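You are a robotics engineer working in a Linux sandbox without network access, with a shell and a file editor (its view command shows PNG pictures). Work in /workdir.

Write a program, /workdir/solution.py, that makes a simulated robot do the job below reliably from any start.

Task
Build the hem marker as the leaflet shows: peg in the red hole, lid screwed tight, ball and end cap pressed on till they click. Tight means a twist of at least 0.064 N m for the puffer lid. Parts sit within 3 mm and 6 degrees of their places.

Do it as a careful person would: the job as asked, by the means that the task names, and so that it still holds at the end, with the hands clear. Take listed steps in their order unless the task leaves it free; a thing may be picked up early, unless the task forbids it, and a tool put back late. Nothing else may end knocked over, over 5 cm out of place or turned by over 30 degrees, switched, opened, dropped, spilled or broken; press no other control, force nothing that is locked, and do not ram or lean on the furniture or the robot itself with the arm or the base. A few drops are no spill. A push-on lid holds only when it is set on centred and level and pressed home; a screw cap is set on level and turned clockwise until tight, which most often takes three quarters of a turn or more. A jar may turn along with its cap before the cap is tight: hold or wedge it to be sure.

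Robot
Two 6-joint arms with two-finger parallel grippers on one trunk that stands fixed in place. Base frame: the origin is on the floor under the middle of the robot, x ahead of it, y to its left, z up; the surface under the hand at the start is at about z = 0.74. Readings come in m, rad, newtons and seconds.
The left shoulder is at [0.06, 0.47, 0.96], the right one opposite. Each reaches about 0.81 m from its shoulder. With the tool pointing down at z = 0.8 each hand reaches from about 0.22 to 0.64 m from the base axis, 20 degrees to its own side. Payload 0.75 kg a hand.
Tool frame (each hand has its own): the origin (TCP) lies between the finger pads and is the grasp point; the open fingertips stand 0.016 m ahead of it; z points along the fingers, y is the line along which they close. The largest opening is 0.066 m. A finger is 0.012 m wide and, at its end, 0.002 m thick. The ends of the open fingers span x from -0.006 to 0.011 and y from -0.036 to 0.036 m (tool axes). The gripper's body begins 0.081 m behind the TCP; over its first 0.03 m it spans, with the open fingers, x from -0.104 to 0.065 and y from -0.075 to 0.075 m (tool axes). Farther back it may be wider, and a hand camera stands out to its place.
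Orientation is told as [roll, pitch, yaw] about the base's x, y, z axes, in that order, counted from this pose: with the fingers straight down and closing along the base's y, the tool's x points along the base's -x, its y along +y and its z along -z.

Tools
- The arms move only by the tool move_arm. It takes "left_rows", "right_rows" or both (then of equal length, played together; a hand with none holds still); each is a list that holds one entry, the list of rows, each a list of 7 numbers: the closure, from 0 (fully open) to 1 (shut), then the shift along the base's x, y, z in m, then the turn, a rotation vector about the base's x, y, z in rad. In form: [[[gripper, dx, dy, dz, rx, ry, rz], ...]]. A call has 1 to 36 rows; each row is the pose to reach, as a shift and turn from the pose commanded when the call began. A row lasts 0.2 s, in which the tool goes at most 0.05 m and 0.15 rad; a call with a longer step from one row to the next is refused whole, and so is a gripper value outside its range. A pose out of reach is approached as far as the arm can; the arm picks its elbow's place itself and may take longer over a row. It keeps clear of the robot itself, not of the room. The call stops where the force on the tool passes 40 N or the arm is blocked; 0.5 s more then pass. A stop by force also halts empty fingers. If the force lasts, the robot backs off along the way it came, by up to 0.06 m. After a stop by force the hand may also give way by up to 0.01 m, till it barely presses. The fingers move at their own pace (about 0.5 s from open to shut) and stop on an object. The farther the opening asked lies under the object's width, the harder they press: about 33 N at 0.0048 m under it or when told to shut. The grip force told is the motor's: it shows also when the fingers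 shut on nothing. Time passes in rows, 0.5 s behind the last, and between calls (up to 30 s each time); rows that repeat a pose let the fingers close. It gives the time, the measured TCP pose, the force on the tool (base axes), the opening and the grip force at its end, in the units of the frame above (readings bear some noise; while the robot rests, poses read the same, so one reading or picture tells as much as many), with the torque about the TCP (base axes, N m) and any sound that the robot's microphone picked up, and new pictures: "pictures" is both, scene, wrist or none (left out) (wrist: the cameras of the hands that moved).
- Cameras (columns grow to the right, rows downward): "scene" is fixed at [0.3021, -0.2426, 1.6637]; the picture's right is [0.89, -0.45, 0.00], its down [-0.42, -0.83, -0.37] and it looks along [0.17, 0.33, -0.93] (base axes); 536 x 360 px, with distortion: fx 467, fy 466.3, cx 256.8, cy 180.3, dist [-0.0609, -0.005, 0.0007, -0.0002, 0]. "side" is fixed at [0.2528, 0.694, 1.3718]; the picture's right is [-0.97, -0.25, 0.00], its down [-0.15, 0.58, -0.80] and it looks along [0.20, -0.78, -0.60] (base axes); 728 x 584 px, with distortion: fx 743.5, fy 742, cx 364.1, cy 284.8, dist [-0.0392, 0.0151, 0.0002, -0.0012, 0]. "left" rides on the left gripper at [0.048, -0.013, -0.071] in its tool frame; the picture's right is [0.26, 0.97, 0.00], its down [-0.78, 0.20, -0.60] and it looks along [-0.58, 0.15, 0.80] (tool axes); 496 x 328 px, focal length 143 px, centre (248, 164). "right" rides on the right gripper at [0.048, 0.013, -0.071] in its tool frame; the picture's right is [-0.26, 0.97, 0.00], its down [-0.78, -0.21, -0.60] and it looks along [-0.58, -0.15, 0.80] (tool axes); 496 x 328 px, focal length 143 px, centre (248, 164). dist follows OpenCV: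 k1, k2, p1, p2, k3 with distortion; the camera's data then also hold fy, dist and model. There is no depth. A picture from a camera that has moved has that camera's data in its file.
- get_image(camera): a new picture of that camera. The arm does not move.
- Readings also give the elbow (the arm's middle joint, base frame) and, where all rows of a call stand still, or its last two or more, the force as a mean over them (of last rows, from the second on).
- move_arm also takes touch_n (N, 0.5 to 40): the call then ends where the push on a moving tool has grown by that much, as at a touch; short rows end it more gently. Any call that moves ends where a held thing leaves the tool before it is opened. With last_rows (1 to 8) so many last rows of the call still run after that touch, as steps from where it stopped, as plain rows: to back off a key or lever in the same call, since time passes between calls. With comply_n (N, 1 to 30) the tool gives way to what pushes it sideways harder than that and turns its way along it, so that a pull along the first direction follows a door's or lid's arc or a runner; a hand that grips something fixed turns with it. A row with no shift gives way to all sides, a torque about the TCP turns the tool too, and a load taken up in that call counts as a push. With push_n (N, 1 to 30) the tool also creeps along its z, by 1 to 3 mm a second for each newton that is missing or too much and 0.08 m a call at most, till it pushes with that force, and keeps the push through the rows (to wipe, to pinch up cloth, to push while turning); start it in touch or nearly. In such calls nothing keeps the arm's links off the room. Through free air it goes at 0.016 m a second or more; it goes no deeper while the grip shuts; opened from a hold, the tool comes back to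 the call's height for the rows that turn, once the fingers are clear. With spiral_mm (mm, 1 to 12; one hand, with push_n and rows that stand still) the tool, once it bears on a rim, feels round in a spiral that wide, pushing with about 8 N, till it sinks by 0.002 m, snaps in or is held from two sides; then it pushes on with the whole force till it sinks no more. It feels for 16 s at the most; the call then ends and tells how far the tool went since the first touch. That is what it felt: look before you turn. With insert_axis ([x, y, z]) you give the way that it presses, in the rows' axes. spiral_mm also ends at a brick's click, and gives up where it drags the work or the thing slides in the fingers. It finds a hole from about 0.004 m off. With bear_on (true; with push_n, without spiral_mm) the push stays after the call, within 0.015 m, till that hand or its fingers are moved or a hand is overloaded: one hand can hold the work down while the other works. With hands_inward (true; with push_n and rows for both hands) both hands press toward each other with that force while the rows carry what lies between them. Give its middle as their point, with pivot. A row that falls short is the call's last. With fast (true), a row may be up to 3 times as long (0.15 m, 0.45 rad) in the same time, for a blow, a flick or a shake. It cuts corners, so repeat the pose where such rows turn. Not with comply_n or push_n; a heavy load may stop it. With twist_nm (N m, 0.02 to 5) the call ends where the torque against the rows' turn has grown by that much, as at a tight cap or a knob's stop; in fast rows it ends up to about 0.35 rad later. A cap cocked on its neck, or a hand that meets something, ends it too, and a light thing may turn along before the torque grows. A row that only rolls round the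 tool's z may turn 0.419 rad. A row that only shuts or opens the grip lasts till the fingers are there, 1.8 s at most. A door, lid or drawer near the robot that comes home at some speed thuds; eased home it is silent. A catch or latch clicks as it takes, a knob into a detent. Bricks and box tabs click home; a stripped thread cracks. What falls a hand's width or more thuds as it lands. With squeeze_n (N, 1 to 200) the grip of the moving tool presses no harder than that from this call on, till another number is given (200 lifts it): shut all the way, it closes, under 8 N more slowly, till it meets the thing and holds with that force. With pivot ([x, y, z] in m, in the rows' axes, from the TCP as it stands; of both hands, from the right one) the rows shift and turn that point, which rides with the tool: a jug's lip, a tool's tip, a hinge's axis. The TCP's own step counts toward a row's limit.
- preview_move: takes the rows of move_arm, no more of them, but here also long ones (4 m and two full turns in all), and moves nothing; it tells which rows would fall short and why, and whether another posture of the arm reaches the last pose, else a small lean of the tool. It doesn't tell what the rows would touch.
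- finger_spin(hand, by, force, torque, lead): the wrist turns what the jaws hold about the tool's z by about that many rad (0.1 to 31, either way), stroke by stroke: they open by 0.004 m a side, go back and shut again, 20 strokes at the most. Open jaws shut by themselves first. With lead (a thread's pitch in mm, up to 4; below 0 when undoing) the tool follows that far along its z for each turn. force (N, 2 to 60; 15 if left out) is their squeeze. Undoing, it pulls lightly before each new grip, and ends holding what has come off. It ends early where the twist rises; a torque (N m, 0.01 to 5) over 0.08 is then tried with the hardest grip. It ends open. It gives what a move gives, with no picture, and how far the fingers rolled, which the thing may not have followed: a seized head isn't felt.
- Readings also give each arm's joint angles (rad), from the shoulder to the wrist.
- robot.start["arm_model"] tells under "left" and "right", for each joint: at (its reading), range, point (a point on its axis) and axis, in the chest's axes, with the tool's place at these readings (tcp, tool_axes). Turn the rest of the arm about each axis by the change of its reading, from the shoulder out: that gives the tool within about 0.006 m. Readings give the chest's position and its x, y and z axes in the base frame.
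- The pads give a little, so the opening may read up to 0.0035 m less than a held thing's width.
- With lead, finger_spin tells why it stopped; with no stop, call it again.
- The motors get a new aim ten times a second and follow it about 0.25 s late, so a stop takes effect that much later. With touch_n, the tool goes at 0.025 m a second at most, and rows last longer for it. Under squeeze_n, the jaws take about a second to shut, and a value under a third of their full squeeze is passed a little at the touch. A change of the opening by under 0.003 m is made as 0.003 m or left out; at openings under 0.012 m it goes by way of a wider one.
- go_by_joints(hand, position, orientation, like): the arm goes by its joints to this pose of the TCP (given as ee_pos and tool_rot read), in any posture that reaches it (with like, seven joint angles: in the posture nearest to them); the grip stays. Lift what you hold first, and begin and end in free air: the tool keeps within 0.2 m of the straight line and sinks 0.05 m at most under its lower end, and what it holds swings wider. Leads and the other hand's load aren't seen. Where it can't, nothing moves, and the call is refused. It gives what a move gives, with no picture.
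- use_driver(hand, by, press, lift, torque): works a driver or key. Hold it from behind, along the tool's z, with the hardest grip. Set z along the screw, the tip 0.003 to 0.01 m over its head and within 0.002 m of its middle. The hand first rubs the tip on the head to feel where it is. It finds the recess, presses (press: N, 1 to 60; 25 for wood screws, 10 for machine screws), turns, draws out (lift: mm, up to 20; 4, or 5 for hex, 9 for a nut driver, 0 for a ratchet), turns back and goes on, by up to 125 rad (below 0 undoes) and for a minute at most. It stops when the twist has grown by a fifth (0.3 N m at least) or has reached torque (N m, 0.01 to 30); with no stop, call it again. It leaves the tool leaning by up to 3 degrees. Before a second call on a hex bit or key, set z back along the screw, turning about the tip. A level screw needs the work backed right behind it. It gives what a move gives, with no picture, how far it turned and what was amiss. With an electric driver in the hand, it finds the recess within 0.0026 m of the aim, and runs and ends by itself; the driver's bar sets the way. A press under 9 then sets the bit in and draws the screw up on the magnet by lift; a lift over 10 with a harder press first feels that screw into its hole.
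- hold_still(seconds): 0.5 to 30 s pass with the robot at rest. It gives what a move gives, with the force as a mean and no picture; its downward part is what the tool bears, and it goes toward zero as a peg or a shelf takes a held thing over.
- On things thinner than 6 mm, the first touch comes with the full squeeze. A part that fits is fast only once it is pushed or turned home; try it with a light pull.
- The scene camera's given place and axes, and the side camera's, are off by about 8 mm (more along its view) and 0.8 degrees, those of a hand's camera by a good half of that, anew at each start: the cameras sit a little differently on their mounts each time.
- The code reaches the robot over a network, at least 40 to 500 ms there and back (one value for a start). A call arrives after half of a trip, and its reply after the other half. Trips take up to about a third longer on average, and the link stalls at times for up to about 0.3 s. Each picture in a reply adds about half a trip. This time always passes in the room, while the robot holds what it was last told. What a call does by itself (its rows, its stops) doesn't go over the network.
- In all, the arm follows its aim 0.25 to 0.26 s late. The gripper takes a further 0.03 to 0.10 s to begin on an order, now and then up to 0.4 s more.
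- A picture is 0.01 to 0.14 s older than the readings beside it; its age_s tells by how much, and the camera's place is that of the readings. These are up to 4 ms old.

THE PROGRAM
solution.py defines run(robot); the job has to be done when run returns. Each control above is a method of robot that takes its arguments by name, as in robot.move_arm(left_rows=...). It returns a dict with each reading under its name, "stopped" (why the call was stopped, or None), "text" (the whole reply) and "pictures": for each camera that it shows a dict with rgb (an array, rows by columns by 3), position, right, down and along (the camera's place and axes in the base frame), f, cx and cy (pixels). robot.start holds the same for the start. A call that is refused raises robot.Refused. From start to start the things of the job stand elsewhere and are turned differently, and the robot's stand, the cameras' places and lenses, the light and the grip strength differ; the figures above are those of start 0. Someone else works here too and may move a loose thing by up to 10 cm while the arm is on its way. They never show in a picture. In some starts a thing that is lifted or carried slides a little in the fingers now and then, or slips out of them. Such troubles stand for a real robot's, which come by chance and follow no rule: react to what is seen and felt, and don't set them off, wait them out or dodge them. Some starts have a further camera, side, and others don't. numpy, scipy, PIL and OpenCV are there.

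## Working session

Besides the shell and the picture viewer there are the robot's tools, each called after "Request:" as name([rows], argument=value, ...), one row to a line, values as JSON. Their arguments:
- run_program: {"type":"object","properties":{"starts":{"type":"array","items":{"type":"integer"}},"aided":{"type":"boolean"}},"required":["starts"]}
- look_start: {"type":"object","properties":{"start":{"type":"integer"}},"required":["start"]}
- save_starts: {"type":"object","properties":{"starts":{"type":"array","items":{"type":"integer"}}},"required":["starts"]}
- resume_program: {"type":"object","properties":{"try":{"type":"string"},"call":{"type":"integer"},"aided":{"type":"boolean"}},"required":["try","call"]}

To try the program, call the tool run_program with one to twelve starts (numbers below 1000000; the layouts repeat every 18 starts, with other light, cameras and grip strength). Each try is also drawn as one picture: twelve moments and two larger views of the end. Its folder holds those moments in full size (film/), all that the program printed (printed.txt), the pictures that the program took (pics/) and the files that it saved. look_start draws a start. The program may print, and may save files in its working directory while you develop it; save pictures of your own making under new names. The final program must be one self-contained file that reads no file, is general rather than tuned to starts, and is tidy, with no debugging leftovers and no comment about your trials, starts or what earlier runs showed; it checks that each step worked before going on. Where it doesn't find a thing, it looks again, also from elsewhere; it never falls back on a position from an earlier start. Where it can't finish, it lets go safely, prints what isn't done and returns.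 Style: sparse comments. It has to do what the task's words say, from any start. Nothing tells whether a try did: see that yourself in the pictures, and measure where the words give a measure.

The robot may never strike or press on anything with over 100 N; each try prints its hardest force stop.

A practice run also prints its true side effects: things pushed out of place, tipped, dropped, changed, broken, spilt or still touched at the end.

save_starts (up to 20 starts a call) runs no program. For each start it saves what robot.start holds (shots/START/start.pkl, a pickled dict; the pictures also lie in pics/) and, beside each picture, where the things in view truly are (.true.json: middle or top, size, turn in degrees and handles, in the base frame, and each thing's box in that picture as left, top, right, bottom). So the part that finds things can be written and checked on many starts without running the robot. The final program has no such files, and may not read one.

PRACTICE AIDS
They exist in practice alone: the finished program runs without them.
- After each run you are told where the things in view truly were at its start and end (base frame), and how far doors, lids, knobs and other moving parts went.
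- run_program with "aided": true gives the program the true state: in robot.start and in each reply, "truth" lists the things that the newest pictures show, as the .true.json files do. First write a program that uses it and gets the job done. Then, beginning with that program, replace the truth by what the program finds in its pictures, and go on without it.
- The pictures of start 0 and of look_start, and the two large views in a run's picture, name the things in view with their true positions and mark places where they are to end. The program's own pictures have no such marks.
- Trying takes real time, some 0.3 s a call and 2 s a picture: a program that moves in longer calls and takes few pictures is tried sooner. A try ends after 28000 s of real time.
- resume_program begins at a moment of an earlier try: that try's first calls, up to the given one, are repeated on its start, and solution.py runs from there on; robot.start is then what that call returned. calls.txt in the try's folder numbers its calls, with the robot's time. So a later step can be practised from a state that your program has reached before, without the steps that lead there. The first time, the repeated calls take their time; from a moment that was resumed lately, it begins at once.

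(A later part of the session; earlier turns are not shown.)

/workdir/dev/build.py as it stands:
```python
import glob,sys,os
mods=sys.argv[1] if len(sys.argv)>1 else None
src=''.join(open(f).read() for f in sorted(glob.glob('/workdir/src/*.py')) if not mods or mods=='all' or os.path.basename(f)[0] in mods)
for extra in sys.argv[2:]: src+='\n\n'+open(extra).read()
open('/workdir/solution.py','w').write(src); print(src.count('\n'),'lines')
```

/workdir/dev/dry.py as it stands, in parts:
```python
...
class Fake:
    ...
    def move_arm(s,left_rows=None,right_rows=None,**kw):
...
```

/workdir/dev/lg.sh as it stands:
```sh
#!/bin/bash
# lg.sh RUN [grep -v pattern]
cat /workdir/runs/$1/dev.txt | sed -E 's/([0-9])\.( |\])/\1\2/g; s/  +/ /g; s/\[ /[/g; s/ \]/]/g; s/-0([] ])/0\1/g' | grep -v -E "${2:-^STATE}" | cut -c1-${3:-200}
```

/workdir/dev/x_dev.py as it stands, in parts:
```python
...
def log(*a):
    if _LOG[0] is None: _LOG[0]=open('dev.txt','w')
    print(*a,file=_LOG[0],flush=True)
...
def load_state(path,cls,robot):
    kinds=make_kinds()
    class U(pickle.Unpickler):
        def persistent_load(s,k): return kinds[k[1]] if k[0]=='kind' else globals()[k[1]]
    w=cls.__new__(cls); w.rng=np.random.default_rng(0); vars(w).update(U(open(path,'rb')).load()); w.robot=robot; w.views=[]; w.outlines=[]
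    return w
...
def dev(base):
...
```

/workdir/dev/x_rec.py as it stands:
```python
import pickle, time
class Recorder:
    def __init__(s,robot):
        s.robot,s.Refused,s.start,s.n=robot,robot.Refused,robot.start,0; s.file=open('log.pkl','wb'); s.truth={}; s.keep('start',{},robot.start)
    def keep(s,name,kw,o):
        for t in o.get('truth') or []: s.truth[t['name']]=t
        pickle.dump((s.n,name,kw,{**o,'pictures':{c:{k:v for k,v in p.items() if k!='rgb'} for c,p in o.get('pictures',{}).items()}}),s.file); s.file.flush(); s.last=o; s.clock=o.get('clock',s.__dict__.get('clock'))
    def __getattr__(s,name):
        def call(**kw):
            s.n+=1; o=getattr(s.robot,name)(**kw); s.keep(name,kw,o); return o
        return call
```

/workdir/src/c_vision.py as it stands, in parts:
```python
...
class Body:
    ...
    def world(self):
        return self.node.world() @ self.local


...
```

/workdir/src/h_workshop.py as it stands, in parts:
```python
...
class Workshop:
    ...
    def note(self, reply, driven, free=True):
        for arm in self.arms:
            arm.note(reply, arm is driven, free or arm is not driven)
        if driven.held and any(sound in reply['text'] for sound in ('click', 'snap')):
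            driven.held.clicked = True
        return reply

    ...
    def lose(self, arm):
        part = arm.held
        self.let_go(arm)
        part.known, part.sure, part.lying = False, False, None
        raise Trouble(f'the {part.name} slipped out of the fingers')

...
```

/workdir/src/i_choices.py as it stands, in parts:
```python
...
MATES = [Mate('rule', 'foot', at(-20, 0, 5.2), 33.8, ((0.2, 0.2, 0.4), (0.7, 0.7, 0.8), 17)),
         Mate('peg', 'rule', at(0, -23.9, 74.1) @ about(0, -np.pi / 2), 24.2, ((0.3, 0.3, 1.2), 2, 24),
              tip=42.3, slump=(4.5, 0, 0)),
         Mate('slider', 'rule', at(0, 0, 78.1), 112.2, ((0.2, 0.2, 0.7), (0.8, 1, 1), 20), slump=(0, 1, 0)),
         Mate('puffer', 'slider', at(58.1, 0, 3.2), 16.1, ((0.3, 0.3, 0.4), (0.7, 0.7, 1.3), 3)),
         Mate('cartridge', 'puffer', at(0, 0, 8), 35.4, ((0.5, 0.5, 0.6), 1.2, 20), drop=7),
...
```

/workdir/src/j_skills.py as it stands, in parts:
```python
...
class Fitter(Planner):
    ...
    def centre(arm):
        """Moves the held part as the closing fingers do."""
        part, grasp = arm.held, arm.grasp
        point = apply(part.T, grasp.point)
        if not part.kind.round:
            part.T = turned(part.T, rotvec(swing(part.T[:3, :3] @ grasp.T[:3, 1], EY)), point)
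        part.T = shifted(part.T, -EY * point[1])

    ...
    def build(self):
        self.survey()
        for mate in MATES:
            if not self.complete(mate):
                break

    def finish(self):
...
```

```bash
cd /workdir/dev; cat > x_drop.py <<'E'
MOST=9; RESUME=None
def dropper(base):
  class Drop(base):
    def follow(s,arm,path,**o):
        if 'todo' not in vars(s):
            s.luck=np.random.default_rng(int(s.lenses['scene']['rgb'].sum()))
            s.todo=[m.name for m,p in zip(MATES,(.3,.4,.4,.45,.5,.55,.6,.7)) if s.luck.random()<p]; log('TODO',s.todo)
        if arm.held and arm.held.name in s.todo and len(path)>8 and o.get('free',True) and s.luck.random()<0.35:
            part=arm.held; s.todo.remove(part.name); k=s.luck.integers(2,len(path)-1)
            super().follow(arm,path[:k],**o); log(s.robot.n,'DROP',part.name,'from',part.centre()*1e3,'up',part.world()[2,:3])
            c=max(1-(arm.width+0.008)/0.066,0)
            s.note(s.robot.move_arm(**{arm.side+'_rows':[[[c,0,0,0,0,0,0]]*5+[[1,0,0,0,0,0,0]]*4]}),arm,False)
            if arm.width<arm.grasp.width/2: arm.adrift=True; s.lose(arm)
            path=path[k:]
        return super().follow(arm,path,**o)
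  return Drop
def run(robot):
    r=Recorder(robot); t0=time.time()
    if RESUME: w=load_state(RESUME,dropper(dev(Fitter)),r); r.n=int(RESUME.split('_')[-1][:-4]); w.survey=lambda:None; w.bad=[]
    else: w=dropper(dev(Fitter))(r)
    try: w.build(); w.finish()
    except RuntimeError as e: print(e)
    except Exception:
        log(traceback.format_exc()); print(traceback.format_exc().splitlines()[-1])
    log('END calls',r.n,'cpu %.0f'%time.process_time(),[m.name for m in MATES if not w.parts[m.name].done])
E
(python3 dry.py 9 0 9:2 1 2 4 5 7 8 > /tmp/d1.txt &  python3 dry.py 10 11 12 13 14 15 16 17 > /tmp/d2.txt; wait); cat /tmp/d1.txt /tmp/d2.txt
```

```text
9 OK foot 524,16,117 foo:L36 >509,88,178 foo:L48 >518,47,-173 rul:L30 put rul:L18 (0.6) peg:L48 put peg:L6 (1.3) sli:L48 (1.0) pokeL0 puf:R48 (1.6) car:R48 (1.3) lid:L24 (0.2) turnL3.0/74 bal:R14 (0.7) cap:L48 (0.5) | calls 344 pics 147 33s
0 OK foot 580,6,52 foo:R36 >549,-35,1 foo:R36 >559,-34,-53 foo:R36 >533,-49,-95 rul:R42 (1.3) peg:L48 put peg:L18 (0.7) sli:L0 put sli:L60 (2.5) pokeR0 puf:R0 put puf:R36 (0.4) car:R24 (1.2) lid:R36 (0.3) turnR3.1/74 bal:R46 (0.5) cap:L48 (1.6) | calls 356 pics 150 34s
9:2 OK foot 524,16,117 foo:L36 >512,82,177 foo:L48 >515,41,-170 rul:L42 put rul:L6 (1.2) peg:L48 put peg:L6 (1.1) sli:L48 (0.8) pokeL0 puf:R48 (1.0) car:R48 (1.2) lid:L36 (0.3) turnL3.2/74 bal:R14 (0.7) MOVED(658,231,-92) !moved! cap:L48 (0.5) | calls 332 pics 143 35s
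1 OK foot 484,44,-59 foo:L24 >410,18,-123 rul:L18 (0.6) peg:L48 put peg:L6 (1.3) sli:L24 (0.3) pokeL0 puf:R24 (0.2) car:R36 (0.9) lid:R24 (0.2) turnR2.1/90 bal:R14 (0.7) cap:R36 (0.3) | calls 295 pics 126 34s
2 OK foot 482,87,-107 foo:L24 >459,42,-160 rul:L6 put rul:L18 (0.5) peg:L48 put peg:L18 (0.6) sli:L48 (1.3) pokeL0 puf:R36 (0.3) car:R36 (1.7) lid:R36 (0.3) turnL2.9/74 bal:R26 (0.6) cap:R48 (0.5) | calls 318 pics 139 35s
4 OK foot 480,117,10 foo:L0 >475,129,-53 foo:L12 >486,127,-105 foo:L24 >460,73,-175 rul:L6 (0.9) peg:L48 put peg:L6 (1.3) sli:L48 (0.4) pokeL0 puf:R48 (2.1) car:R36 (1.7) lid:R36 (0.4) turnL2.7/90 bal:R48 (0.6) cap:L24 (0.5) | calls 335 pics 144 39s
5 OK foot 498,-63,-87 rul:R18 (0.5) peg:L48 put peg:L6 (1.4) sli:R48 (0.5) pokeR0 puf:R24 (0.3) car:R24 (0.9) lid:R24 (0.2) turnR2.7/90 bal:R21 (1.1) !no free way for the right arm! cap:L48 (0.8) | calls 321 pics 134 29s
7 OK foot 479,70,178 rul:L6 (2.1) peg:L48 put peg:L6 (0.8) sli:L48 (0.5) pokeL0 puf:R12 put puf:L12 (0.2) car:L24 (0.9) lid:R48 (0.5) turnL2.7/90 bal:R50 (0.4) cap:R48 (1.8) | calls 318 pics 139 33s
8 OK foot 536,37,165 foo:L48 >512,65,-168 rul:L18 (0.5) peg:L48 put peg:L6 (1.1) sli:L48 (0.9) pokeL0 puf:R0 put puf:R60 (0.9) car:R48 (1.3) lid:L24 (0.2) turnL2.9/74 bal:R43 (0.5) cap:L48 (0.4) | calls 315 pics 138 29s
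10 OK foot 521,-88,-88 rul:R42 (0.3) peg:L48 put peg:L18 (1.1) sli:L0 put sli:R36 (0.9) pokeR0 puf:L12 put puf:R36 (0.3) car:R24 (1.6) lid:R24 (0.2) turnR2.8/90 bal:R2 (0.8) cap:R48 (0.4) | calls 337 pics 146 27s
11 OK foot 466,98,72 foo:L48 >476,108,107 foo:L24 >461,42,174 rul:L6 (1.3) peg:L48 put peg:L18 (0.6) sli:L48 (0.4) pokeL0 puf:R12 put puf:R48 (2.7) car:R36 (1.1) lid:R36 (0.3) turnL2.3/59 bal:R26 (0.6) cap:R48 (0.6) | calls 317 pics 141 41s
12 OK foot 541,113,11 foo:L24 >535,109,-54 foo:L36 >550,54,-120 foo:L36 >554,112,-176 rul:L6 (1.2) peg:L48 put peg:L6 (1.1) sli:L48 (1.4) pokeL0 puf:L48 (0.7) car:R60 (3.2) lid:L36 (0.3) turnL2.7/90 bal:R26 (1.1) cap:L36 (0.3) | calls 320 pics 137 38s
13 OK foot 466,-92,-85 rul:R42 (0.3) peg:L48 put peg:L6 (1.1) sli:L48 (1.3) pokeR0 puf:R12 (0.1) car:R12 (0.8) lid:R24 (0.2) turnR2.7/59 bal:R14 (0.7) cap:R24 (0.3) | calls 316 pics 135 31s
14 OK foot 456,-64,92 foo:R24 >501,-41,26 foo:R24 >469,-93,-24 foo:R24 >467,-44,-87 rul:R42 (0.4) peg:R48 put peg:R6 (1.0) sli:L48 (0.8) pokeR0 puf:R12 (0.3) car:R24 (1.0) lid:R24 (0.2) turnR2.6/59 bal:R38 (0.5) cap:L48 (0.3) | calls 332 pics 139 44s
15 OK foot 570,53,-85 foo:L36 >555,31,-114 foo:L36 >553,101,-166 rul:L30 put rul:L42 (0.4) peg:R48 put peg:L6 (0.8) sli:L60 (0.6) pokeL0 puf:L36 (0.4) car:L48 (1.1) lid:L24 (0.2) turnL2.9/74 bal:R19 (1.8) cap:L48 (0.4) | calls 331 pics 142 33s
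16 OK foot 545,-114,-66 foo:R24 >486,-179,-126 rul:R42 (0.3) peg:L48 put peg:R30 (0.6) sli:L24 put sli:R60 (1.0) pokeR0 puf:R0 (0.0) car:R12 (0.4) !the cartridge is not home! lid:R12 (0.1) turnR2.2/59 bal:R19 (1.0) cap:R24 (0.2) | calls 285 pics 133 31s
17 OK foot 523,70,-94 rul:L42 (0.4) peg:L48 put peg:L18 (0.9) sli:L48 (0.7) pokeL0 puf:R36 put puf:R48 (2.0) car:R60 (1.6) lid:R48 (0.9) turnL5.0/29 bal:L33 (0.6) cap:L48 (0.4) | calls 437 pics 171 31s
```

```bash
cd /workdir; python3 dev/build.py all dev/x_rec.py dev/x_dev.py dev/x_drop.py
```

```text
2604 lines
```

Request:
run_program(starts=[81,90,91,92,93,94,96,97,98,100,101,102], aided=true)

```text
start 81: the program ran to its end; ended at 1556 s after 599 calls; force stops 0; side effects: none; picture: runs/029_start81/film.png
truly, at the start (base frame, m): marker foot middle [0.524, 0.016, 0.76], turned 117.0 degrees; marker rule middle [0.419, -0.041, 0.76], turned -178.0 degrees; height peg middle [0.475, 0.156, 0.761], turned -104.0 degrees; marker slider middle [0.414, 0.226, 0.761], turned 2.0 degrees; chalk puffer middle [0.542, -0.161, 0.762], turned -72.0 degrees; chalk cartridge middle [0.396, -0.181, 0.762], turned -20.0 degrees; puffer lid middle [0.365, 0.076, 0.754], turned -106.0 degrees; puffer ball middle [0.436, -0.262, 0.759], turned -51.0 degrees; end cap middle [0.582, 0.208, 0.748], turned -112.0 degrees; rule rest middle [0.419, -0.037, 0.747], turned -88.0 degrees; hem marker leaflet middle [0.728, -0.025, 0.873], turned -88.0 degrees
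truly, at the end (base frame, m): marker foot middle [0.526, 0.051, 0.76], turned -171.0 degrees; marker rule middle [0.545, 0.053, 0.845], turned -171.0 degrees; height peg middle [0.545, 0.057, 0.82], turned -168.0 degrees; marker slider middle [0.514, 0.047, 0.843], turned -171.0 degrees; chalk puffer middle [0.477, 0.041, 0.846], turned -171.0 degrees; chalk cartridge middle [0.486, 0.042, 0.854], turned 40.0 degrees; puffer lid middle [0.486, 0.042, 0.875], turned 177.0 degrees; puffer ball middle [0.485, 0.042, 0.906], turned 160.0 degrees; end cap middle [0.543, 0.051, 0.944], turned -50.0 degrees; model bodice middle [0.334, -0.545, 0.78], turned -90.0 degrees; neck ruff middle [0.345, -0.445, 0.745], turned 90.0 degrees; satin sash middle [0.33, -0.63, 0.754], turned 90.0 degrees; neck finial middle [0.405, -0.605, 0.753], turned 90.0 degrees; largest tulle tier middle [0.53, -0.46, 0.796], turned 90.0 degrees; large tulle tier middle [0.54, -0.645, 0.786], turned 90.0 degrees; model form foot middle [0.4, -0.805, 0.756], turned -90.0 degrees
truly, parts that move: door lever turns from 0 (shut) to 40 (open) degrees: -0 at the start, -0 to -0 on the way, -0 at the end
the cap slipped out of the fingers
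the hem marker is built

start 90: the program ran to its end; ended at 893 s after 313 calls; force stops 0; side effects: marker peg on the floor; picture: runs/029_start90/film.png
truly, at the start (base frame, m): marker foot middle [0.58, 0.006, 0.76], turned 53.0 degrees; marker rule middle [0.462, 0.04, 0.76], turned 177.0 degrees; height peg middle [0.415, 0.132, 0.761], turned -68.0 degrees; marker slider middle [0.492, 0.254, 0.761], turned 103.0 degrees; chalk puffer middle [0.538, -0.156, 0.762], turned 81.0 degrees; chalk cartridge middle [0.595, -0.197, 0.762], turned -84.0 degrees; puffer lid middle [0.455, -0.163, 0.754], turned -57.0 degrees; puffer ball middle [0.624, -0.123, 0.759], turned 22.0 degrees; end cap middle [0.641, 0.141, 0.748], turned 65.0 degrees; rule rest middle [0.463, 0.044, 0.747], turned -93.0 degrees; neck ruff middle [0.395, -0.395, 0.745], turned 90.0 degrees; hem marker leaflet middle [0.782, -0.012, 0.873], turned -88.0 degrees; largest tulle tier middle [0.58, -0.41, 0.796], turned 90.0 degrees
truly, at the end (base frame, m): marker foot middle [0.546, -0.038, 0.76], turned -86.0 degrees; marker rule middle [0.544, -0.018, 0.845], turned -86.0 degrees; height peg middle [0.765, 0.423, 0.008], turned 107.0 degrees; marker slider middle [0.492, 0.254, 0.761], turned 103.0 degrees; chalk puffer middle [0.538, -0.156, 0.762], turned 81.0 degrees; chalk cartridge middle [0.595, -0.197, 0.762], turned -84.0 degrees; puffer lid middle [0.455, -0.163, 0.754], turned -57.0 degrees; puffer ball middle [0.624, -0.123, 0.759], turned 22.0 degrees; end cap middle [0.641, 0.141, 0.748], turned 65.0 degrees; rule rest middle [0.463, 0.044, 0.747], turned -93.0 degrees; neck ruff middle [0.395, -0.395, 0.745], turned 90.0 degrees; largest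 tulle tier middle [0.58, -0.41, 0.796], turned 90.0 degrees; hem marker leaflet middle [0.782, -0.012, 0.873], turned -88.0 degrees; model bodice middle [0.384, -0.495, 0.78], turned -90.0 degrees
the peg slipped out of the fingers
the peg is not to be seen
the peg is not to be seen
the peg is not to be seen
the peg is not to be seen
the peg is not to be seen
the peg is not to be seen
the peg is not to be seen
too many troubles: the peg is not to be seen

start 91: the program ran to its end; ended at 1997 s after 697 calls; force stops 0; side effects: marker rule on the floor; marker slider on the floor; marker pot on the floor; marker chalk on the floor; marker lid on the floor; marker bulb on the floor; picture: runs/029_start91/film.png
truly, at the start (base frame, m): marker foot middle [0.484, 0.044, 0.76], turned -60.0 degrees; marker rule middle [0.324, 0.097, 0.76], turned -180.0 degrees; height peg middle [0.393, 0.273, 0.761], turned 26.0 degrees; marker slider middle [0.469, 0.192, 0.761], turned -35.0 degrees; chalk puffer middle [0.421, -0.132, 0.762], turned 152.0 degrees; chalk cartridge middle [0.505, -0.085, 0.762], turned 79.0 degrees; puffer lid middle [0.514, -0.217, 0.754], turned -175.0 degrees; puffer ball middle [0.444, -0.213, 0.759], turned 160.0 degrees; end cap middle [0.355, -0.109, 0.748], turned -77.0 degrees; rule rest middle [0.324, 0.101, 0.747], turned -90.0 degrees; hem marker leaflet middle [0.67, 0.027, 0.873], turned -90.0 degrees; neck ruff middle [0.295, -0.395, 0.745], turned 90.0 degrees
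truly, at the end (base frame, m): marker foot middle [0.452, 0.058, 0.76], turned -103.0 degrees; marker rule middle [0.321, 0.497, 0.063], turned 177.0 degrees; height peg middle [0.34, 0.499, 0.042], turned -1.0 degrees; marker slider middle [0.286, 0.499, 0.049], turned 177.0 degrees; chalk puffer middle [0.226, 0.498, 0.027], turned 14.0 degrees; chalk cartridge middle [0.216, 0.495, 0.034], turned -85.0 degrees; puffer lid middle [0.197, 0.491, 0.03], turned 90.0 degrees; puffer ball middle [0.168, 0.484, 0.022], turned 111.0 degrees; end cap middle [0.174, 0.144, 0.054], turned -165.0 degrees; rule rest middle [0.324, 0.101, 0.747], turned -90.0 degrees; hem marker leaflet middle [0.67, 0.027, 0.873], turned -90.0 degrees; largest tulle tier middle [0.48, -0.41, 0.796], turned 90.0 degrees; neck ruff middle [0.295, -0.395, 0.745], turned 90.0 degrees; model bodice middle [0.284, -0.495, 0.78], turned -90.0 degrees
the rule slipped out of the fingers
the lid slipped out of the fingers
the cap is not where it was
the cap slipped out of the fingers
the cap is not to be seen
the cap is not to be seen
the cap is not to be seen
the cap is not to be seen
the cap is not to be seen
the cap is not to be seen
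too many troubles: the cap is not to be seen

start 92: the program ran to its end; ended at 638 s after 182 calls; force stops 0; side effects: marker rule on the floor; picture: runs/029_start92/film.png
truly, at the start (base frame, m): marker foot middle [0.482, 0.087, 0.76], turned -107.0 degrees; marker rule middle [0.327, 0.002, 0.76], turned -175.0 degrees; height peg middle [0.409, 0.191, 0.761], turned -67.0 degrees; marker slider middle [0.473, 0.246, 0.761], turned 116.0 degrees; chalk puffer middle [0.349, -0.185, 0.762], turned -25.0 degrees; chalk cartridge middle [0.427, -0.226, 0.762], turned 79.0 degrees; puffer lid middle [0.543, -0.033, 0.754], turned 116.0 degrees; puffer ball middle [0.4, -0.098, 0.759], turned 49.0 degrees; end cap middle [0.497, -0.144, 0.748], turned 81.0 degrees; rule rest middle [0.327, 0.006, 0.747], turned -85.0 degrees; hem marker leaflet middle [0.677, 0.091, 0.873], turned -89.0 degrees; neck ruff middle [0.295, -0.395, 0.745], turned 90.0 degrees
truly, at the end (base frame, m): marker foot middle [0.469, 0.05, 0.76], turned -161.0 degrees; marker rule middle [0.271, 0.001, 0.04], turned -64.0 degrees; height peg middle [0.409, 0.191, 0.761], turned -67.0 degrees; marker slider middle [0.473, 0.246, 0.761], turned 116.0 degrees; chalk puffer middle [0.349, -0.185, 0.762], turned -25.0 degrees; chalk cartridge middle [0.427, -0.226, 0.762], turned 79.0 degrees; puffer lid middle [0.543, -0.033, 0.754], turned 116.0 degrees; puffer ball middle [0.4, -0.098, 0.759], turned 49.0 degrees; end cap middle [0.497, -0.144, 0.748], turned 81.0 degrees; neck ruff middle [0.295, -0.395, 0.745], turned 90.0 degrees; largest tulle tier middle [0.48, -0.41, 0.796], turned 90.0 degrees; model bodice middle [0.284, -0.495, 0.78], turned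 -90.0 degrees; rule rest middle [0.327, 0.006, 0.747], turned -85.0 degrees; neck finial middle [0.355, -0.555, 0.753], turned 90.0 degrees; satin sash middle [0.28, -0.58, 0.754], turned 90.0 degrees; large tulle tier middle [0.49, -0.595, 0.786], turned 90.0 degrees
the rule slipped out of the fingers
the rule slipped out of the fingers
the rule is not where it was
the rule is not where it was
the rule is not where it was
the rule is not where it was
the rule is not where it was
the rule is not where it was
too many troubles: the rule is not where it was

start 93: the program ran to its end; ended at 1427 s after 576 calls; force stops 0; side effects: none; picture: runs/029_start93/film.png
truly, at the start (base frame, m): marker foot middle [0.522, -0.013, 0.76], turned -94.0 degrees; marker rule middle [0.366, 0.027, 0.76], turned 179.0 degrees; height peg middle [0.432, 0.007, 0.761], turned 70.0 degrees; marker slider middle [0.473, 0.228, 0.761], turned 164.0 degrees; chalk puffer middle [0.488, 0.098, 0.762], turned -81.0 degrees; chalk cartridge middle [0.424, 0.075, 0.762], turned -26.0 degrees; puffer lid middle [0.462, -0.223, 0.754], turned -161.0 degrees; puffer ball middle [0.53, -0.14, 0.759], turned -110.0 degrees; end cap middle [0.314, 0.053, 0.748], turned 70.0 degrees; rule rest middle [0.366, 0.031, 0.747], turned -91.0 degrees; neck ruff middle [0.295, -0.395, 0.745], turned 90.0 degrees; largest tulle tier middle [0.48, -0.41, 0.796], turned 90.0 degrees; hem marker leaflet middle [0.682, 0.035, 0.873], turned -90.0 degrees; model bodice middle [0.284, -0.495, 0.78], turned -90.0 degrees
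truly, at the end (base frame, m): marker foot middle [0.522, -0.013, 0.76], turned -94.0 degrees; marker rule middle [0.524, 0.006, 0.845], turned -94.0 degrees; height peg middle [0.52, 0.007, 0.82], turned -99.0 degrees; marker slider middle [0.522, -0.025, 0.843], turned -94.0 degrees; chalk puffer middle [0.52, -0.063, 0.846], turned -94.0 degrees; chalk cartridge middle [0.521, -0.054, 0.854], turned 43.0 degrees; puffer lid middle [0.521, -0.053, 0.875], turned -95.0 degrees; puffer ball middle [0.522, -0.054, 0.906], turned 178.0 degrees; end cap middle [0.525, 0.005, 0.944], turned 105.0 degrees; model bodice middle [0.284, -0.495, 0.78], turned -90.0 degrees; satin sash middle [0.28, -0.58, 0.754], turned 90.0 degrees; neck finial middle [0.355, -0.555, 0.753], turned 90.0 degrees; neck ruff middle [0.295, -0.395, 0.745], turned 90.0 degrees; largest tulle tier middle [0.48, -0.41, 0.796], turned 90.0 degrees; large tulle tier middle [0.49, -0.595, 0.786], turned 90.0 degrees; model form foot middle [0.35, -0.755, 0.756], turned -90.0 degrees
truly, parts that move: door lever turns from 0 (shut) to 40 (open) degrees: -0 at the start, -0 to -0 on the way, -0 at the end
the peg slipped out of the fingers
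the hem marker is built

start 94: the program ran to its end; ended at 1531 s after 638 calls; force stops 0; side effects: none; picture: runs/029_start94/film.png
truly, at the start (base frame, m): marker foot middle [0.48, 0.117, 0.76], turned 10.0 degrees; marker rule middle [0.363, -0.016, 0.76], turned -180.0 degrees; height peg middle [0.531, 0.224, 0.761], turned 34.0 degrees; marker slider middle [0.387, 0.248, 0.761], turned 163.0 degrees; chalk puffer middle [0.487, -0.183, 0.762], turned 120.0 degrees; chalk cartridge middle [0.452, -0.094, 0.762], turned 157.0 degrees; puffer lid middle [0.508, -0.106, 0.754], turned 177.0 degrees; puffer ball middle [0.501, -0.001, 0.759], turned 59.0 degrees; end cap middle [0.376, 0.169, 0.748], turned 27.0 degrees; rule rest middle [0.363, -0.012, 0.747], turned -90.0 degrees; neck ruff middle [0.295, -0.395, 0.745], turned 90.0 degrees; largest tulle tier middle [0.48, -0.41, 0.796], turned 90.0 degrees; hem marker leaflet middle [0.67, 0.032, 0.873], turned -89.0 degrees; model bodice middle [0.284, -0.495, 0.78], turned -90.0 degrees
truly, at the end (base frame, m): marker foot middle [0.465, 0.08, 0.76], turned -175.0 degrees; marker rule middle [0.484, 0.081, 0.845], turned -175.0 degrees; height peg middle [0.484, 0.085, 0.82], turned 21.0 degrees; marker slider middle [0.453, 0.078, 0.843], turned -175.0 degrees; chalk puffer middle [0.415, 0.074, 0.846], turned -175.0 degrees; chalk cartridge middle [0.424, 0.074, 0.854], turned 91.0 degrees; puffer lid middle [0.425, 0.074, 0.875], turned -127.0 degrees; puffer ball middle [0.424, 0.074, 0.906], turned 151.0 degrees; end cap middle [0.482, 0.079, 0.944], turned 46.0 degrees; model bodice middle [0.284, -0.495, 0.78], turned -90.0 degrees; satin sash middle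 [0.28, -0.58, 0.754], turned 90.0 degrees; neck finial middle [0.355, -0.555, 0.753], turned 90.0 degrees; neck ruff middle [0.295, -0.395, 0.745], turned 90.0 degrees; largest tulle tier middle [0.48, -0.41, 0.796], turned 90.0 degrees; large tulle tier middle [0.49, -0.595, 0.786], turned 90.0 degrees; model form foot middle [0.35, -0.755, 0.756], turned -90.0 degrees
truly, parts that move: door lever turns from 0 (shut) to 40 (open) degrees: -0 at the start, -0 to -0 on the way, -0 at the end
the slider slipped out of the fingers
the puffer slipped out of the fingers
the cap slipped out of the fingers
the hem marker is built

start 96: the program ran to its end; ended at 1892 s after 636 calls; force stops 0; side effects: marker rule on the floor; marker peg on the floor; marker slider on the floor; picture: runs/029_start96/film.png
truly, at the start (base frame, m): marker foot middle [0.509, 0.02, 0.76], turned -89.0 degrees; marker rule middle [0.362, 0.046, 0.76], turned 179.0 degrees; height peg middle [0.402, 0.14, 0.761], turned -79.0 degrees; marker slider middle [0.483, 0.233, 0.761], turned -167.0 degrees; chalk puffer middle [0.343, -0.222, 0.762], turned 168.0 degrees; chalk cartridge middle [0.489, 0.132, 0.762], turned 45.0 degrees; puffer lid middle [0.38, -0.126, 0.754], turned -31.0 degrees; puffer ball middle [0.526, -0.122, 0.759], turned 154.0 degrees; end cap middle [0.546, 0.169, 0.748], turned -103.0 degrees; rule rest middle [0.362, 0.05, 0.747], turned -91.0 degrees; neck ruff middle [0.295, -0.395, 0.745], turned 90.0 degrees; largest tulle tier middle [0.48, -0.41, 0.796], turned 90.0 degrees; hem marker leaflet middle [0.682, 0.035, 0.873], turned -90.0 degrees
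truly, at the end (base frame, m): marker foot middle [0.471, 0.005, 0.76], turned -98.0 degrees; marker rule middle [0.592, 0.485, 0.013], turned 6.0 degrees; height peg middle [0.618, 0.478, 0.011], turned -169.0 degrees; marker slider middle [0.539, 0.477, 0.045], turned 8.0 degrees; chalk puffer middle [0.196, 0.016, 0.073], turned 123.0 degrees; chalk cartridge middle [0.201, 0.008, 0.061], turned 32.0 degrees; puffer lid middle [0.213, -0.009, 0.064], turned -146.0 degrees; puffer ball middle [0.23, -0.034, 0.066], turned 28.0 degrees; end cap middle [0.589, 0.131, 0.748], turned -153.0 degrees; hem marker leaflet middle [0.692, 0.033, 0.873], turned -92.0 degrees; rule rest middle [0.398, 0.115, 0.747], turned -71.0 degrees; model bodice middle [0.284, -0.495, 0.78], turned -90.0 degrees; satin sash middle [0.28, -0.58, 0.754], turned 90.0 degrees; neck finial middle [0.355, -0.555, 0.753], turned 90.0 degrees; neck ruff middle [0.295, -0.395, 0.745], turned 90.0 degrees; largest tulle tier middle [0.48, -0.41, 0.796], turned 90.0 degrees
truly, parts that move: door lever turns from 0 (shut) to 40 (open) degrees: -0 at the start, -0 to -0 on the way, -0 at the end
the peg slipped out of the fingers
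the slider slipped out of the fingers
the grip on the cap missed
the grip on the cap missed
no way to take the cap
no way to take the cap
no way to take the cap
no way to take the cap
no way to take the cap
no way to take the cap
too many troubles: no way to take the cap

start 97: the program ran to its end; ended at 812 s after 290 calls; force stops 0; side effects: marker peg on the floor; picture: runs/029_start97/film.png
truly, at the start (base frame, m): marker foot middle [0.479, 0.07, 0.76], turned 178.0 degrees; marker rule middle [0.334, -0.039, 0.76], turned -168.0 degrees; height peg middle [0.507, 0.279, 0.761], turned 164.0 degrees; marker slider middle [0.4, 0.206, 0.761], turned -47.0 degrees; chalk puffer middle [0.479, -0.211, 0.762], turned 85.0 degrees; chalk cartridge middle [0.396, -0.003, 0.762], turned -45.0 degrees; puffer lid middle [0.617, -0.208, 0.754], turned 139.0 degrees; puffer ball middle [0.409, -0.075, 0.759], turned -12.0 degrees; end cap middle [0.528, -0.052, 0.748], turned 156.0 degrees; rule rest middle [0.333, -0.035, 0.747], turned -78.0 degrees; neck ruff middle [0.295, -0.395, 0.745], turned 90.0 degrees; hem marker leaflet middle [0.678, 0.069, 0.873], turned -90.0 degrees; largest tulle tier middle [0.48, -0.41, 0.796], turned 90.0 degrees; model bodice middle [0.284, -0.495, 0.78], turned -90.0 degrees
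truly, at the end (base frame, m): marker foot middle [0.479, 0.07, 0.76], turned 178.0 degrees; marker rule middle [0.499, 0.069, 0.845], turned 178.0 degrees; height peg middle [0.562, 0.49, 0.008], turned -90.0 degrees; marker slider middle [0.4, 0.206, 0.761], turned -47.0 degrees; chalk puffer middle [0.479, -0.211, 0.762], turned 85.0 degrees; chalk cartridge middle [0.396, -0.003, 0.762], turned -45.0 degrees; puffer lid middle [0.617, -0.208, 0.754], turned 139.0 degrees; puffer ball middle [0.409, -0.075, 0.759], turned -12.0 degrees; end cap middle [0.528, -0.052, 0.748], turned 156.0 degrees; rule rest middle [0.333, -0.035, 0.747], turned -78.0 degrees; hem marker leaflet middle [0.678, 0.069, 0.873], turned -90.0 degrees; largest tulle tier middle [0.48, -0.41, 0.796], turned 90.0 degrees; neck ruff middle [0.295, -0.395, 0.745], turned 90.0 degrees; model bodice middle [0.284, -0.495, 0.78], turned -90.0 degrees
the peg slipped out of the fingers
the peg is not to be seen
the peg is not to be seen
the peg is not to be seen
the peg is not to be seen
the peg is not to be seen
the peg is not to be seen
the peg is not to be seen
too many troubles: the peg is not to be seen

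start 98: the program ran to its end; ended at 920 s after 285 calls; force stops 0; side effects: marker peg on the floor; picture: runs/029_start98/film.png
truly, at the start (base frame, m): marker foot middle [0.536, 0.037, 0.76], turned 165.0 degrees; marker rule middle [0.407, 0.121, 0.76], turned 179.0 degrees; height peg middle [0.467, 0.129, 0.761], turned -5.0 degrees; marker slider middle [0.495, 0.227, 0.761], turned 83.0 degrees; chalk puffer middle [0.471, -0.169, 0.762], turned 1.0 degrees; chalk cartridge middle [0.451, -0.071, 0.762], turned 167.0 degrees; puffer lid middle [0.583, 0.157, 0.754], turned -122.0 degrees; puffer ball middle [0.578, -0.108, 0.759], turned -119.0 degrees; end cap middle [0.577, 0.265, 0.748], turned 110.0 degrees; rule rest middle [0.408, 0.125, 0.747], turned -91.0 degrees; neck ruff middle [0.345, -0.345, 0.745], turned 90.0 degrees; largest tulle tier middle [0.53, -0.36, 0.796], turned 90.0 degrees; hem marker leaflet middle [0.73, 0.062, 0.873], turned -91.0 degrees
truly, at the end (base frame, m): marker foot middle [0.497, 0.025, 0.76], turned 174.0 degrees; marker rule middle [0.517, 0.023, 0.845], turned 173.0 degrees; height peg middle [0.731, 0.751, 0.008], turned 149.0 degrees; marker slider middle [0.495, 0.227, 0.761], turned 83.0 degrees; chalk puffer middle [0.471, -0.169, 0.762], turned 1.0 degrees; chalk cartridge middle [0.451, -0.071, 0.762], turned 167.0 degrees; puffer lid middle [0.583, 0.157, 0.754], turned -122.0 degrees; puffer ball middle [0.578, -0.108, 0.759], turned -119.0 degrees; end cap middle [0.577, 0.265, 0.748], turned 110.0 degrees; neck ruff middle [0.345, -0.345, 0.745], turned 90.0 degrees; largest tulle tier middle [0.53, -0.36, 0.796], turned 90.0 degrees; rule rest middle [0.408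, 0.125, 0.747], turned -91.0 degrees; hem marker leaflet middle [0.73, 0.062, 0.873], turned -91.0 degrees; model bodice middle [0.334, -0.445, 0.78], turned -90.0 degrees; neck finial middle [0.405, -0.505, 0.753], turned 90.0 degrees; satin sash middle [0.33, -0.53, 0.754], turned 90.0 degrees
the peg slipped out of the fingers
the peg slipped out of the fingers
the peg is not to be seen
the peg is not to be seen
the peg is not to be seen
the peg is not to be seen
the peg is not to be seen
the peg is not to be seen
too many troubles: the peg is not to be seen

start 100: the program ran to its end; ended at 671 s after 184 calls; force stops 0; side effects: none; picture: runs/029_start100/film.png
truly, at the start (base frame, m): marker foot middle [0.521, -0.088, 0.76], turned -88.0 degrees; marker rule middle [0.332, -0.098, 0.76], turned -180.0 degrees; height peg middle [0.478, 0.056, 0.761], turned -164.0 degrees; marker slider middle [0.446, 0.165, 0.761], turned 95.0 degrees; chalk puffer middle [0.538, 0.089, 0.762], turned 65.0 degrees; chalk cartridge middle [0.417, 0.002, 0.762], turned -103.0 degrees; puffer lid middle [0.404, -0.044, 0.754], turned -91.0 degrees; puffer ball middle [0.392, -0.219, 0.759], turned -27.0 degrees; end cap middle [0.424, -0.154, 0.748], turned 176.0 degrees; rule rest middle [0.332, -0.094, 0.747], turned -90.0 degrees
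truly, at the end (base frame, m): marker foot middle [0.521, -0.088, 0.76], turned -88.0 degrees; marker rule middle [0.52, -0.068, 0.845], turned -88.0 degrees; height peg middle [0.478, 0.056, 0.761], turned -164.0 degrees; marker slider middle [0.446, 0.165, 0.761], turned 95.0 degrees; chalk puffer middle [0.538, 0.089, 0.762], turned 65.0 degrees; chalk cartridge middle [0.417, 0.002, 0.762], turned -103.0 degrees; puffer lid middle [0.404, -0.044, 0.754], turned -91.0 degrees; puffer ball middle [0.392, -0.219, 0.759], turned -27.0 degrees; end cap middle [0.424, -0.154, 0.748], turned 176.0 degrees; model bodice middle [0.284, -0.595, 0.78], turned -90.0 degrees; neck ruff middle [0.295, -0.495, 0.745], turned 90.0 degrees; largest tulle tier middle [0.48, -0.51, 0.796], turned 90.0 degrees; neck finial middle [0.355, -0.655, 0.753], turned 90.0 degrees; satin sash middle [0.28, -0.68, 0.754], turned 90.0 degrees; hem marker leaflet middle [0.682, -0.065, 0.873], turned -90.0 degrees; rule rest middle [0.332, -0.094, 0.747], turned -90.0 degrees
truly, parts that move: door lever turns from 0 (shut) to 40 (open) degrees: -0 at the start, -0 to -0 on the way, -0 at the end
the rule slipped out of the fingers
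the rule is not where it was
the rule is not where it was
no way to take the rule
no way to take the rule
no way to take the rule
no way to take the rule
no way to take the rule
too many troubles: no way to take the rule

start 101: the program ran to its end; ended at 584 s after 172 calls; force stops 0; side effects: marker peg on the floor; picture: runs/029_start101/film.png
truly, at the start (base frame, m): marker foot middle [0.466, 0.098, 0.76], turned 72.0 degrees; marker rule middle [0.348, 0.021, 0.76], turned -172.0 degrees; height peg middle [0.561, 0.136, 0.761], turned 6.0 degrees; marker slider middle [0.39, 0.238, 0.761], turned -81.0 degrees; chalk puffer middle [0.341, -0.195, 0.762], turned 170.0 degrees; chalk cartridge middle [0.559, -0.189, 0.762], turned 118.0 degrees; puffer lid middle [0.532, -0.034, 0.754], turned -59.0 degrees; puffer ball middle [0.434, -0.163, 0.759], turned 59.0 degrees; end cap middle [0.523, -0.142, 0.748], turned 127.0 degrees; rule rest middle [0.347, 0.025, 0.747], turned -82.0 degrees; neck ruff middle [0.295, -0.395, 0.745], turned 90.0 degrees; largest tulle tier middle [0.48, -0.41, 0.796], turned 90.0 degrees; hem marker leaflet middle [0.686, 0.026, 0.873], turned -91.0 degrees; model bodice middle [0.284, -0.495, 0.78], turned -90.0 degrees
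truly, at the end (base frame, m): marker foot middle [0.475, 0.059, 0.76], turned 180.0 degrees; marker rule middle [0.495, 0.059, 0.845], turned 179.0 degrees; height peg middle [0.39, 0.492, 0.008], turned 90.0 degrees; marker slider middle [0.39, 0.238, 0.761], turned -81.0 degrees; chalk puffer middle [0.341, -0.195, 0.762], turned 170.0 degrees; chalk cartridge middle [0.559, -0.189, 0.762], turned 118.0 degrees; puffer lid middle [0.532, -0.034, 0.754], turned -59.0 degrees; puffer ball middle [0.434, -0.163, 0.759], turned 59.0 degrees; end cap middle [0.523, -0.142, 0.748], turned 127.0 degrees; hem marker leaflet middle [0.686, 0.026, 0.873], turned -91.0 degrees; rule rest middle [0.347, 0.025, 0.747], turned -82.0 degrees; model bodice middle [0.284, -0.495, 0.78], turned -90.0 degrees; satin sash middle [0.28, -0.58, 0.754], turned 90.0 degrees; neck finial middle [0.355, -0.555, 0.753], turned 90.0 degrees; neck ruff middle [0.295, -0.395, 0.745], turned 90.0 degrees; largest tulle tier middle [0.48, -0.41, 0.796], turned 90.0 degrees
the peg slipped out of the fingers
no way to take the peg
no way to take the peg
no way to take the peg
no way to take the peg
no way to take the peg
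no way to take the peg
no way to take the peg
too many troubles: no way to take the peg

start 102: the program ran to its end; ended at 436 s after 136 calls; force stops 0; side effects: none; picture: runs/029_start102/film.png
truly, at the start (base frame, m): marker foot middle [0.541, 0.113, 0.76], turned 11.0 degrees; marker rule middle [0.429, 0.126, 0.76], turned -179.0 degrees; height peg middle [0.354, 0.152, 0.761], turned 2.0 degrees; marker slider middle [0.538, 0.219, 0.761], turned -20.0 degrees; chalk puffer middle [0.542, -0.056, 0.762], turned 125.0 degrees; chalk cartridge middle [0.418, -0.163, 0.762], turned -39.0 degrees; puffer lid middle [0.439, -0.075, 0.754], turned 66.0 degrees; puffer ball middle [0.587, -0.148, 0.759], turned -94.0 degrees; end cap middle [0.597, 0.287, 0.748], turned 66.0 degrees; rule rest middle [0.429, 0.13, 0.747], turned -89.0 degrees; neck ruff middle [0.345, -0.345, 0.745], turned 90.0 degrees; largest tulle tier middle [0.53, -0.36, 0.796], turned 90.0 degrees; hem marker leaflet middle [0.737, 0.111, 0.873], turned -91.0 degrees; model bodice middle [0.334, -0.445, 0.78], turned -90.0 degrees
truly, at the end (base frame, m): marker foot middle [0.545, 0.104, 0.76], turned -175.0 degrees; marker rule middle [0.397, 0.077, 0.75], turned 150.0 degrees; height peg middle [0.354, 0.152, 0.761], turned 2.0 degrees; marker slider middle [0.538, 0.219, 0.761], turned -20.0 degrees; chalk puffer middle [0.542, -0.056, 0.762], turned 125.0 degrees; chalk cartridge middle [0.418, -0.163, 0.762], turned -39.0 degrees; puffer lid middle [0.439, -0.075, 0.754], turned 66.0 degrees; puffer ball middle [0.587, -0.148, 0.759], turned -94.0 degrees; end cap middle [0.597, 0.287, 0.748], turned 66.0 degrees; rule rest middle [0.429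, 0.134, 0.747], turned -89.0 degrees; hem marker leaflet middle [0.737, 0.111, 0.873], turned -91.0 degrees; neck ruff middle [0.345, -0.345, 0.745], turned 90.0 degrees
the rule slipped out of the fingers
no way to take the rule
no way to take the rule
no way to take the rule
no way to take the rule
no way to take the rule
no way to take the rule
no way to take the rule
too many troubles: no way to take the rule
```

```bash
cd /workdir; dev/lg.sh 029_start96 '^zzz' 190 | grep -n -E "TODO|DROP|TROUBLE|PICK|REPLY|DRIFT" | head -50; dev/lg.sh 029_start96 '^zzz' 190 | awk '/FIT ball/{f=1} f' | head -60
```

```text
3:TODO ['peg', 'slider', 'cartridge', 'cap']
20:44 PICK rule right z [0 0.5 -0.9] at [358.6 147 759.8] t 120 cpu 23
43:79 PICK peg left z [0.6 0.4 -0.7] at [398.3 143 740] t 220 cpu 34
50:89 REPLY the held thing left the tool []
51:89 TROUBLE the peg slipped out of the fingers peg [362 248 748] y-63 t90
58:95 PICK peg left z [0.1 0.1 -1] at [338.9 241.6 747.4] t 272 cpu 41
83:135 PICK slider left z [0.2 -0.7 -0.7] at [508.8 243.8 740] t 402 cpu 49
90:144 DROP slider from [452.6 194.2 810.7] up [-0.4 -0.7 0.6]
91:145 TROUBLE the slider slipped out of the fingers sli [466 170 761] y78 t0
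97:150 PICK slider left z [-0.4 0 -0.9] at [440.6 200.6 740.3] t 446 cpu 54
136:206 PICK puffer right z [0.6 -0.1 -0.8] at [352.1 -222 740.1] t 599 cpu 62
166:249 PICK cartridge left z [0.1 -0.7 -0.7] at [484.6 135.5 740.1] t 714 cpu 72
195:292 PICK lid right z [0.5 -0.3 -0.8] at [377.6 -124.2 740.2] t 829 cpu 80
303:511 PICK ball right z [0.1 0.3 -0.9] at [513.5 -141.1 759.7] t 1445 cpu 103
325:541 REPLY ['heard: snap']
333:554 DRIFT 30
334:555 REPLY ['heard: thud']
345:568 PICK cap left z [0.1 -0.6 -0.8] at [542.2 172.7 740] t 1613 cpu 130
346:569 REPLY ['heard: thud, thud']
349:576 TROUBLE the grip on the cap missed cap [570 151 748] y-173 t0
355:581 PICK cap left z [0.7 0 -0.7] at [566.6 154.7 740] t 1655 cpu 132
358:590 TROUBLE the grip on the cap missed cap [589 131 748] y-153 t0
364:596 TROUBLE no way to take the cap cap [589 131 748] y-153 t0
372:603 TROUBLE no way to take the cap cap [589 131 748] y-153 t0
380:610 TROUBLE no way to take the cap cap [589 131 748] y-153 t0
388:617 TROUBLE no way to take the cap cap [589 131 748] y-153 t0
396:623 TROUBLE no way to take the cap cap [589 131 748] y-153 t0
404:629 TROUBLE no way to take the cap cap [589 131 748] y-153 t0
412:636 TROUBLE no way to take the cap cap [589 131 748] y-153 t0
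519 FIT ball right tool z [0.8 0.5 0.3]
523 look r foo 0.62/129 rul 0.92/44 peg 0.51/26 sli 0.84/221 puf 0.82/147 lid 0.90/114 bal 0.75/117
523 ball seen side [-0.6 0.5] past -22.6 out 30.4 slant [1.4 -1.4 -0.1]
527 look r l foo 0.63/133 rul 0.96/146 peg 0.55/24 sli 0.80/341 puf 0.87/199 lid 0.84/163 bal 0.73/137
527 ball seen side [-1.4 0.6] past -21.8 out 29.6 slant [1.5 -1.6 -0.1]
530 look r l foo 0.82/217 rul 0.93/176 sli 0.82/310 puf 0.82/183 lid 0.88/142 bal 0.71/141
530 ball seen side [1.4 0.6] past -4.0 out 11.8 slant [-0.4 0.6 0]
531 ball feed(7.3 r1.6 f1.0) F[1 2 3] side [-0.2 2.1] past 1.1 out 6.7 slant [0 -0.2 0]
532 ball feed(6.7 r2.6 f1.5) F[3 4 -4] side [1.8 1.5] past 3.2 out 4.6 slant [-0.3 0.2 0]
534 look r l foo 0.85/239 rul 0.92/179 sli 0.74/292 puf 0.76/176 lid 0.90/124 bal 0.75/145
534 ball seen side [1.5 0.7] past 3.6 out 4.2 slant [-1.7 1.6 0.1]
535 ball feed(0.0 r0.6 f1.0) F[-2 -4 5] side [0.3 -0.2] past 7.8 out -0.0 slant [0.4 0.1 0]
537 look r l foo 0.78/203 rul 0.94/173 sli 0.89/308 puf 0.74/169 lid 0.91/119 bal 0.77/143
537 ball seen side [0.4 -0.1] past 6.7 out 1.1 slant [0.5 0 0]
539 lean r F [-1 0 8] bal [454 -22 904] y119 t3
540 lean r F [1 2 12] bal [454 -23 903] y120 t3
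541 REPLY ['heard: snap']
541 lean r F [0 0 16] bal [454 -23 902] y120 t3
542 lean r F [0 -2 4] bal [454 -23 903] y120 t3
545 look r l foo 0.78/206 rul 0.95/176 sli 0.89/305 puf 0.75/177 lid 0.95/122 bal 0.77/145
545 ball seen side [0.8 0.3] past 8.2 out -0.4 slant [-0.7 0 0]
550 look r l foo 0.92/425 rul 0.94/207 peg 0.63/25 sli 0.83/283 puf 0.79/149 lid 0.89/98 bal 0.91/132
550 ball FREE q0.87 bal [454 -21 904] y119 t2 | lid [454 -20 874] y11 t2 side [0 0] past 7.9 out -0.1 slant [-0.1 -0.1 0]
STATE 550 ball
554 DRIFT 30
555 REPLY ['heard: thud']
556 look l cap 1.00/24 MISSING foot
557 anchor [0.2 -2 -0.7] None
559 look l cap 1.00/29 MISSING foot
561 lean l F [-2 3 0] peg [514 70 832] y-177 t108
563 look l cap 1.00/29 MISSING foot
550 POKE out 0.5 True peg [483 67 830] y-177 t108 | rul [460 55 833] y128 t77
STATE 564 cap
567 look s foo 0.94/222 rul 0.06/45 peg 0.54/16 sli 0.12/106 puf 0.05/41 lid 0.01/22 bal 0.12/33 cap 0.80/15
STATE 567 cap
568 look s foo 0.95/226 rul 0.06/43 peg 0.54/17 sli 0.10/109 puf 0.06/35 lid 0.05/23 bal 0.12/33 cap 0.80/15
568 PICK cap left z [0.1 -0.6 -0.8] at [542.2 172.7 740] t 1613 cpu 130
569 REPLY ['heard: thud, thud']
570 look l foo 0.98/395 cap 0.78/27
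572 look l foo 0.97/337 cap 0.84/39
576 TROUBLE the grip on the cap missed cap [570 151 748] y-173 t0
STATE 576 cap
577 anchor [1.3 0.8 -0.3] None
579 look s foo 0.94/231 rul 0.09/46 peg 0.74/17 sli 0.09/102 puf 0.06/35 lid 0.01/22 bal 0.09/33 cap 0.75/15
581 look l cap 0.84/53
581 CLOSEUP cap m0.84/53 [0.3 0.5 0 0 0 0] cap [570 151 748] y-173 t0
581 PICK cap left z [0.7 0 -0.7] at [566.6 154.7 740] t 1655 cpu 132
584 look l foo 0.98/215 cap 0.96/32
586 look l cap 0.94/44
590 TROUBLE the grip on the cap missed cap [589 131 748] y-153 t0
STATE 590 cap
591 anchor [-1 -2.1 -0.6] None
593 look s foo 0.93/231 rul 0.03/43 peg 0.61/17 sli 0.11/101 puf 0.00/35 lid 0.00/23 bal 0.09/33
596 look l foo 0.96/272 rul 0.19/68 peg 0.07/29 sli 0.18/153 puf 0.11/28 lid 0.39/31 bal 0.41/38 cap 0.82/22
596 CLOSEUP cap m0.82/22 [-0.2 0.3 0 0 0 0] cap [589 131 748] y-153 t0
596 TROUBLE no way to take the cap cap [589 131 748] y-153 t0
STATE 596 cap
597 anchor [2.7 -3.1 1.5] None
600 look s foo 0.93/224 rul 0.07/44 peg 0.65/16 sli 0.13/107 puf 0.00/35 lid 0.01/21 bal 0.06/33
STATE 600 cap
```

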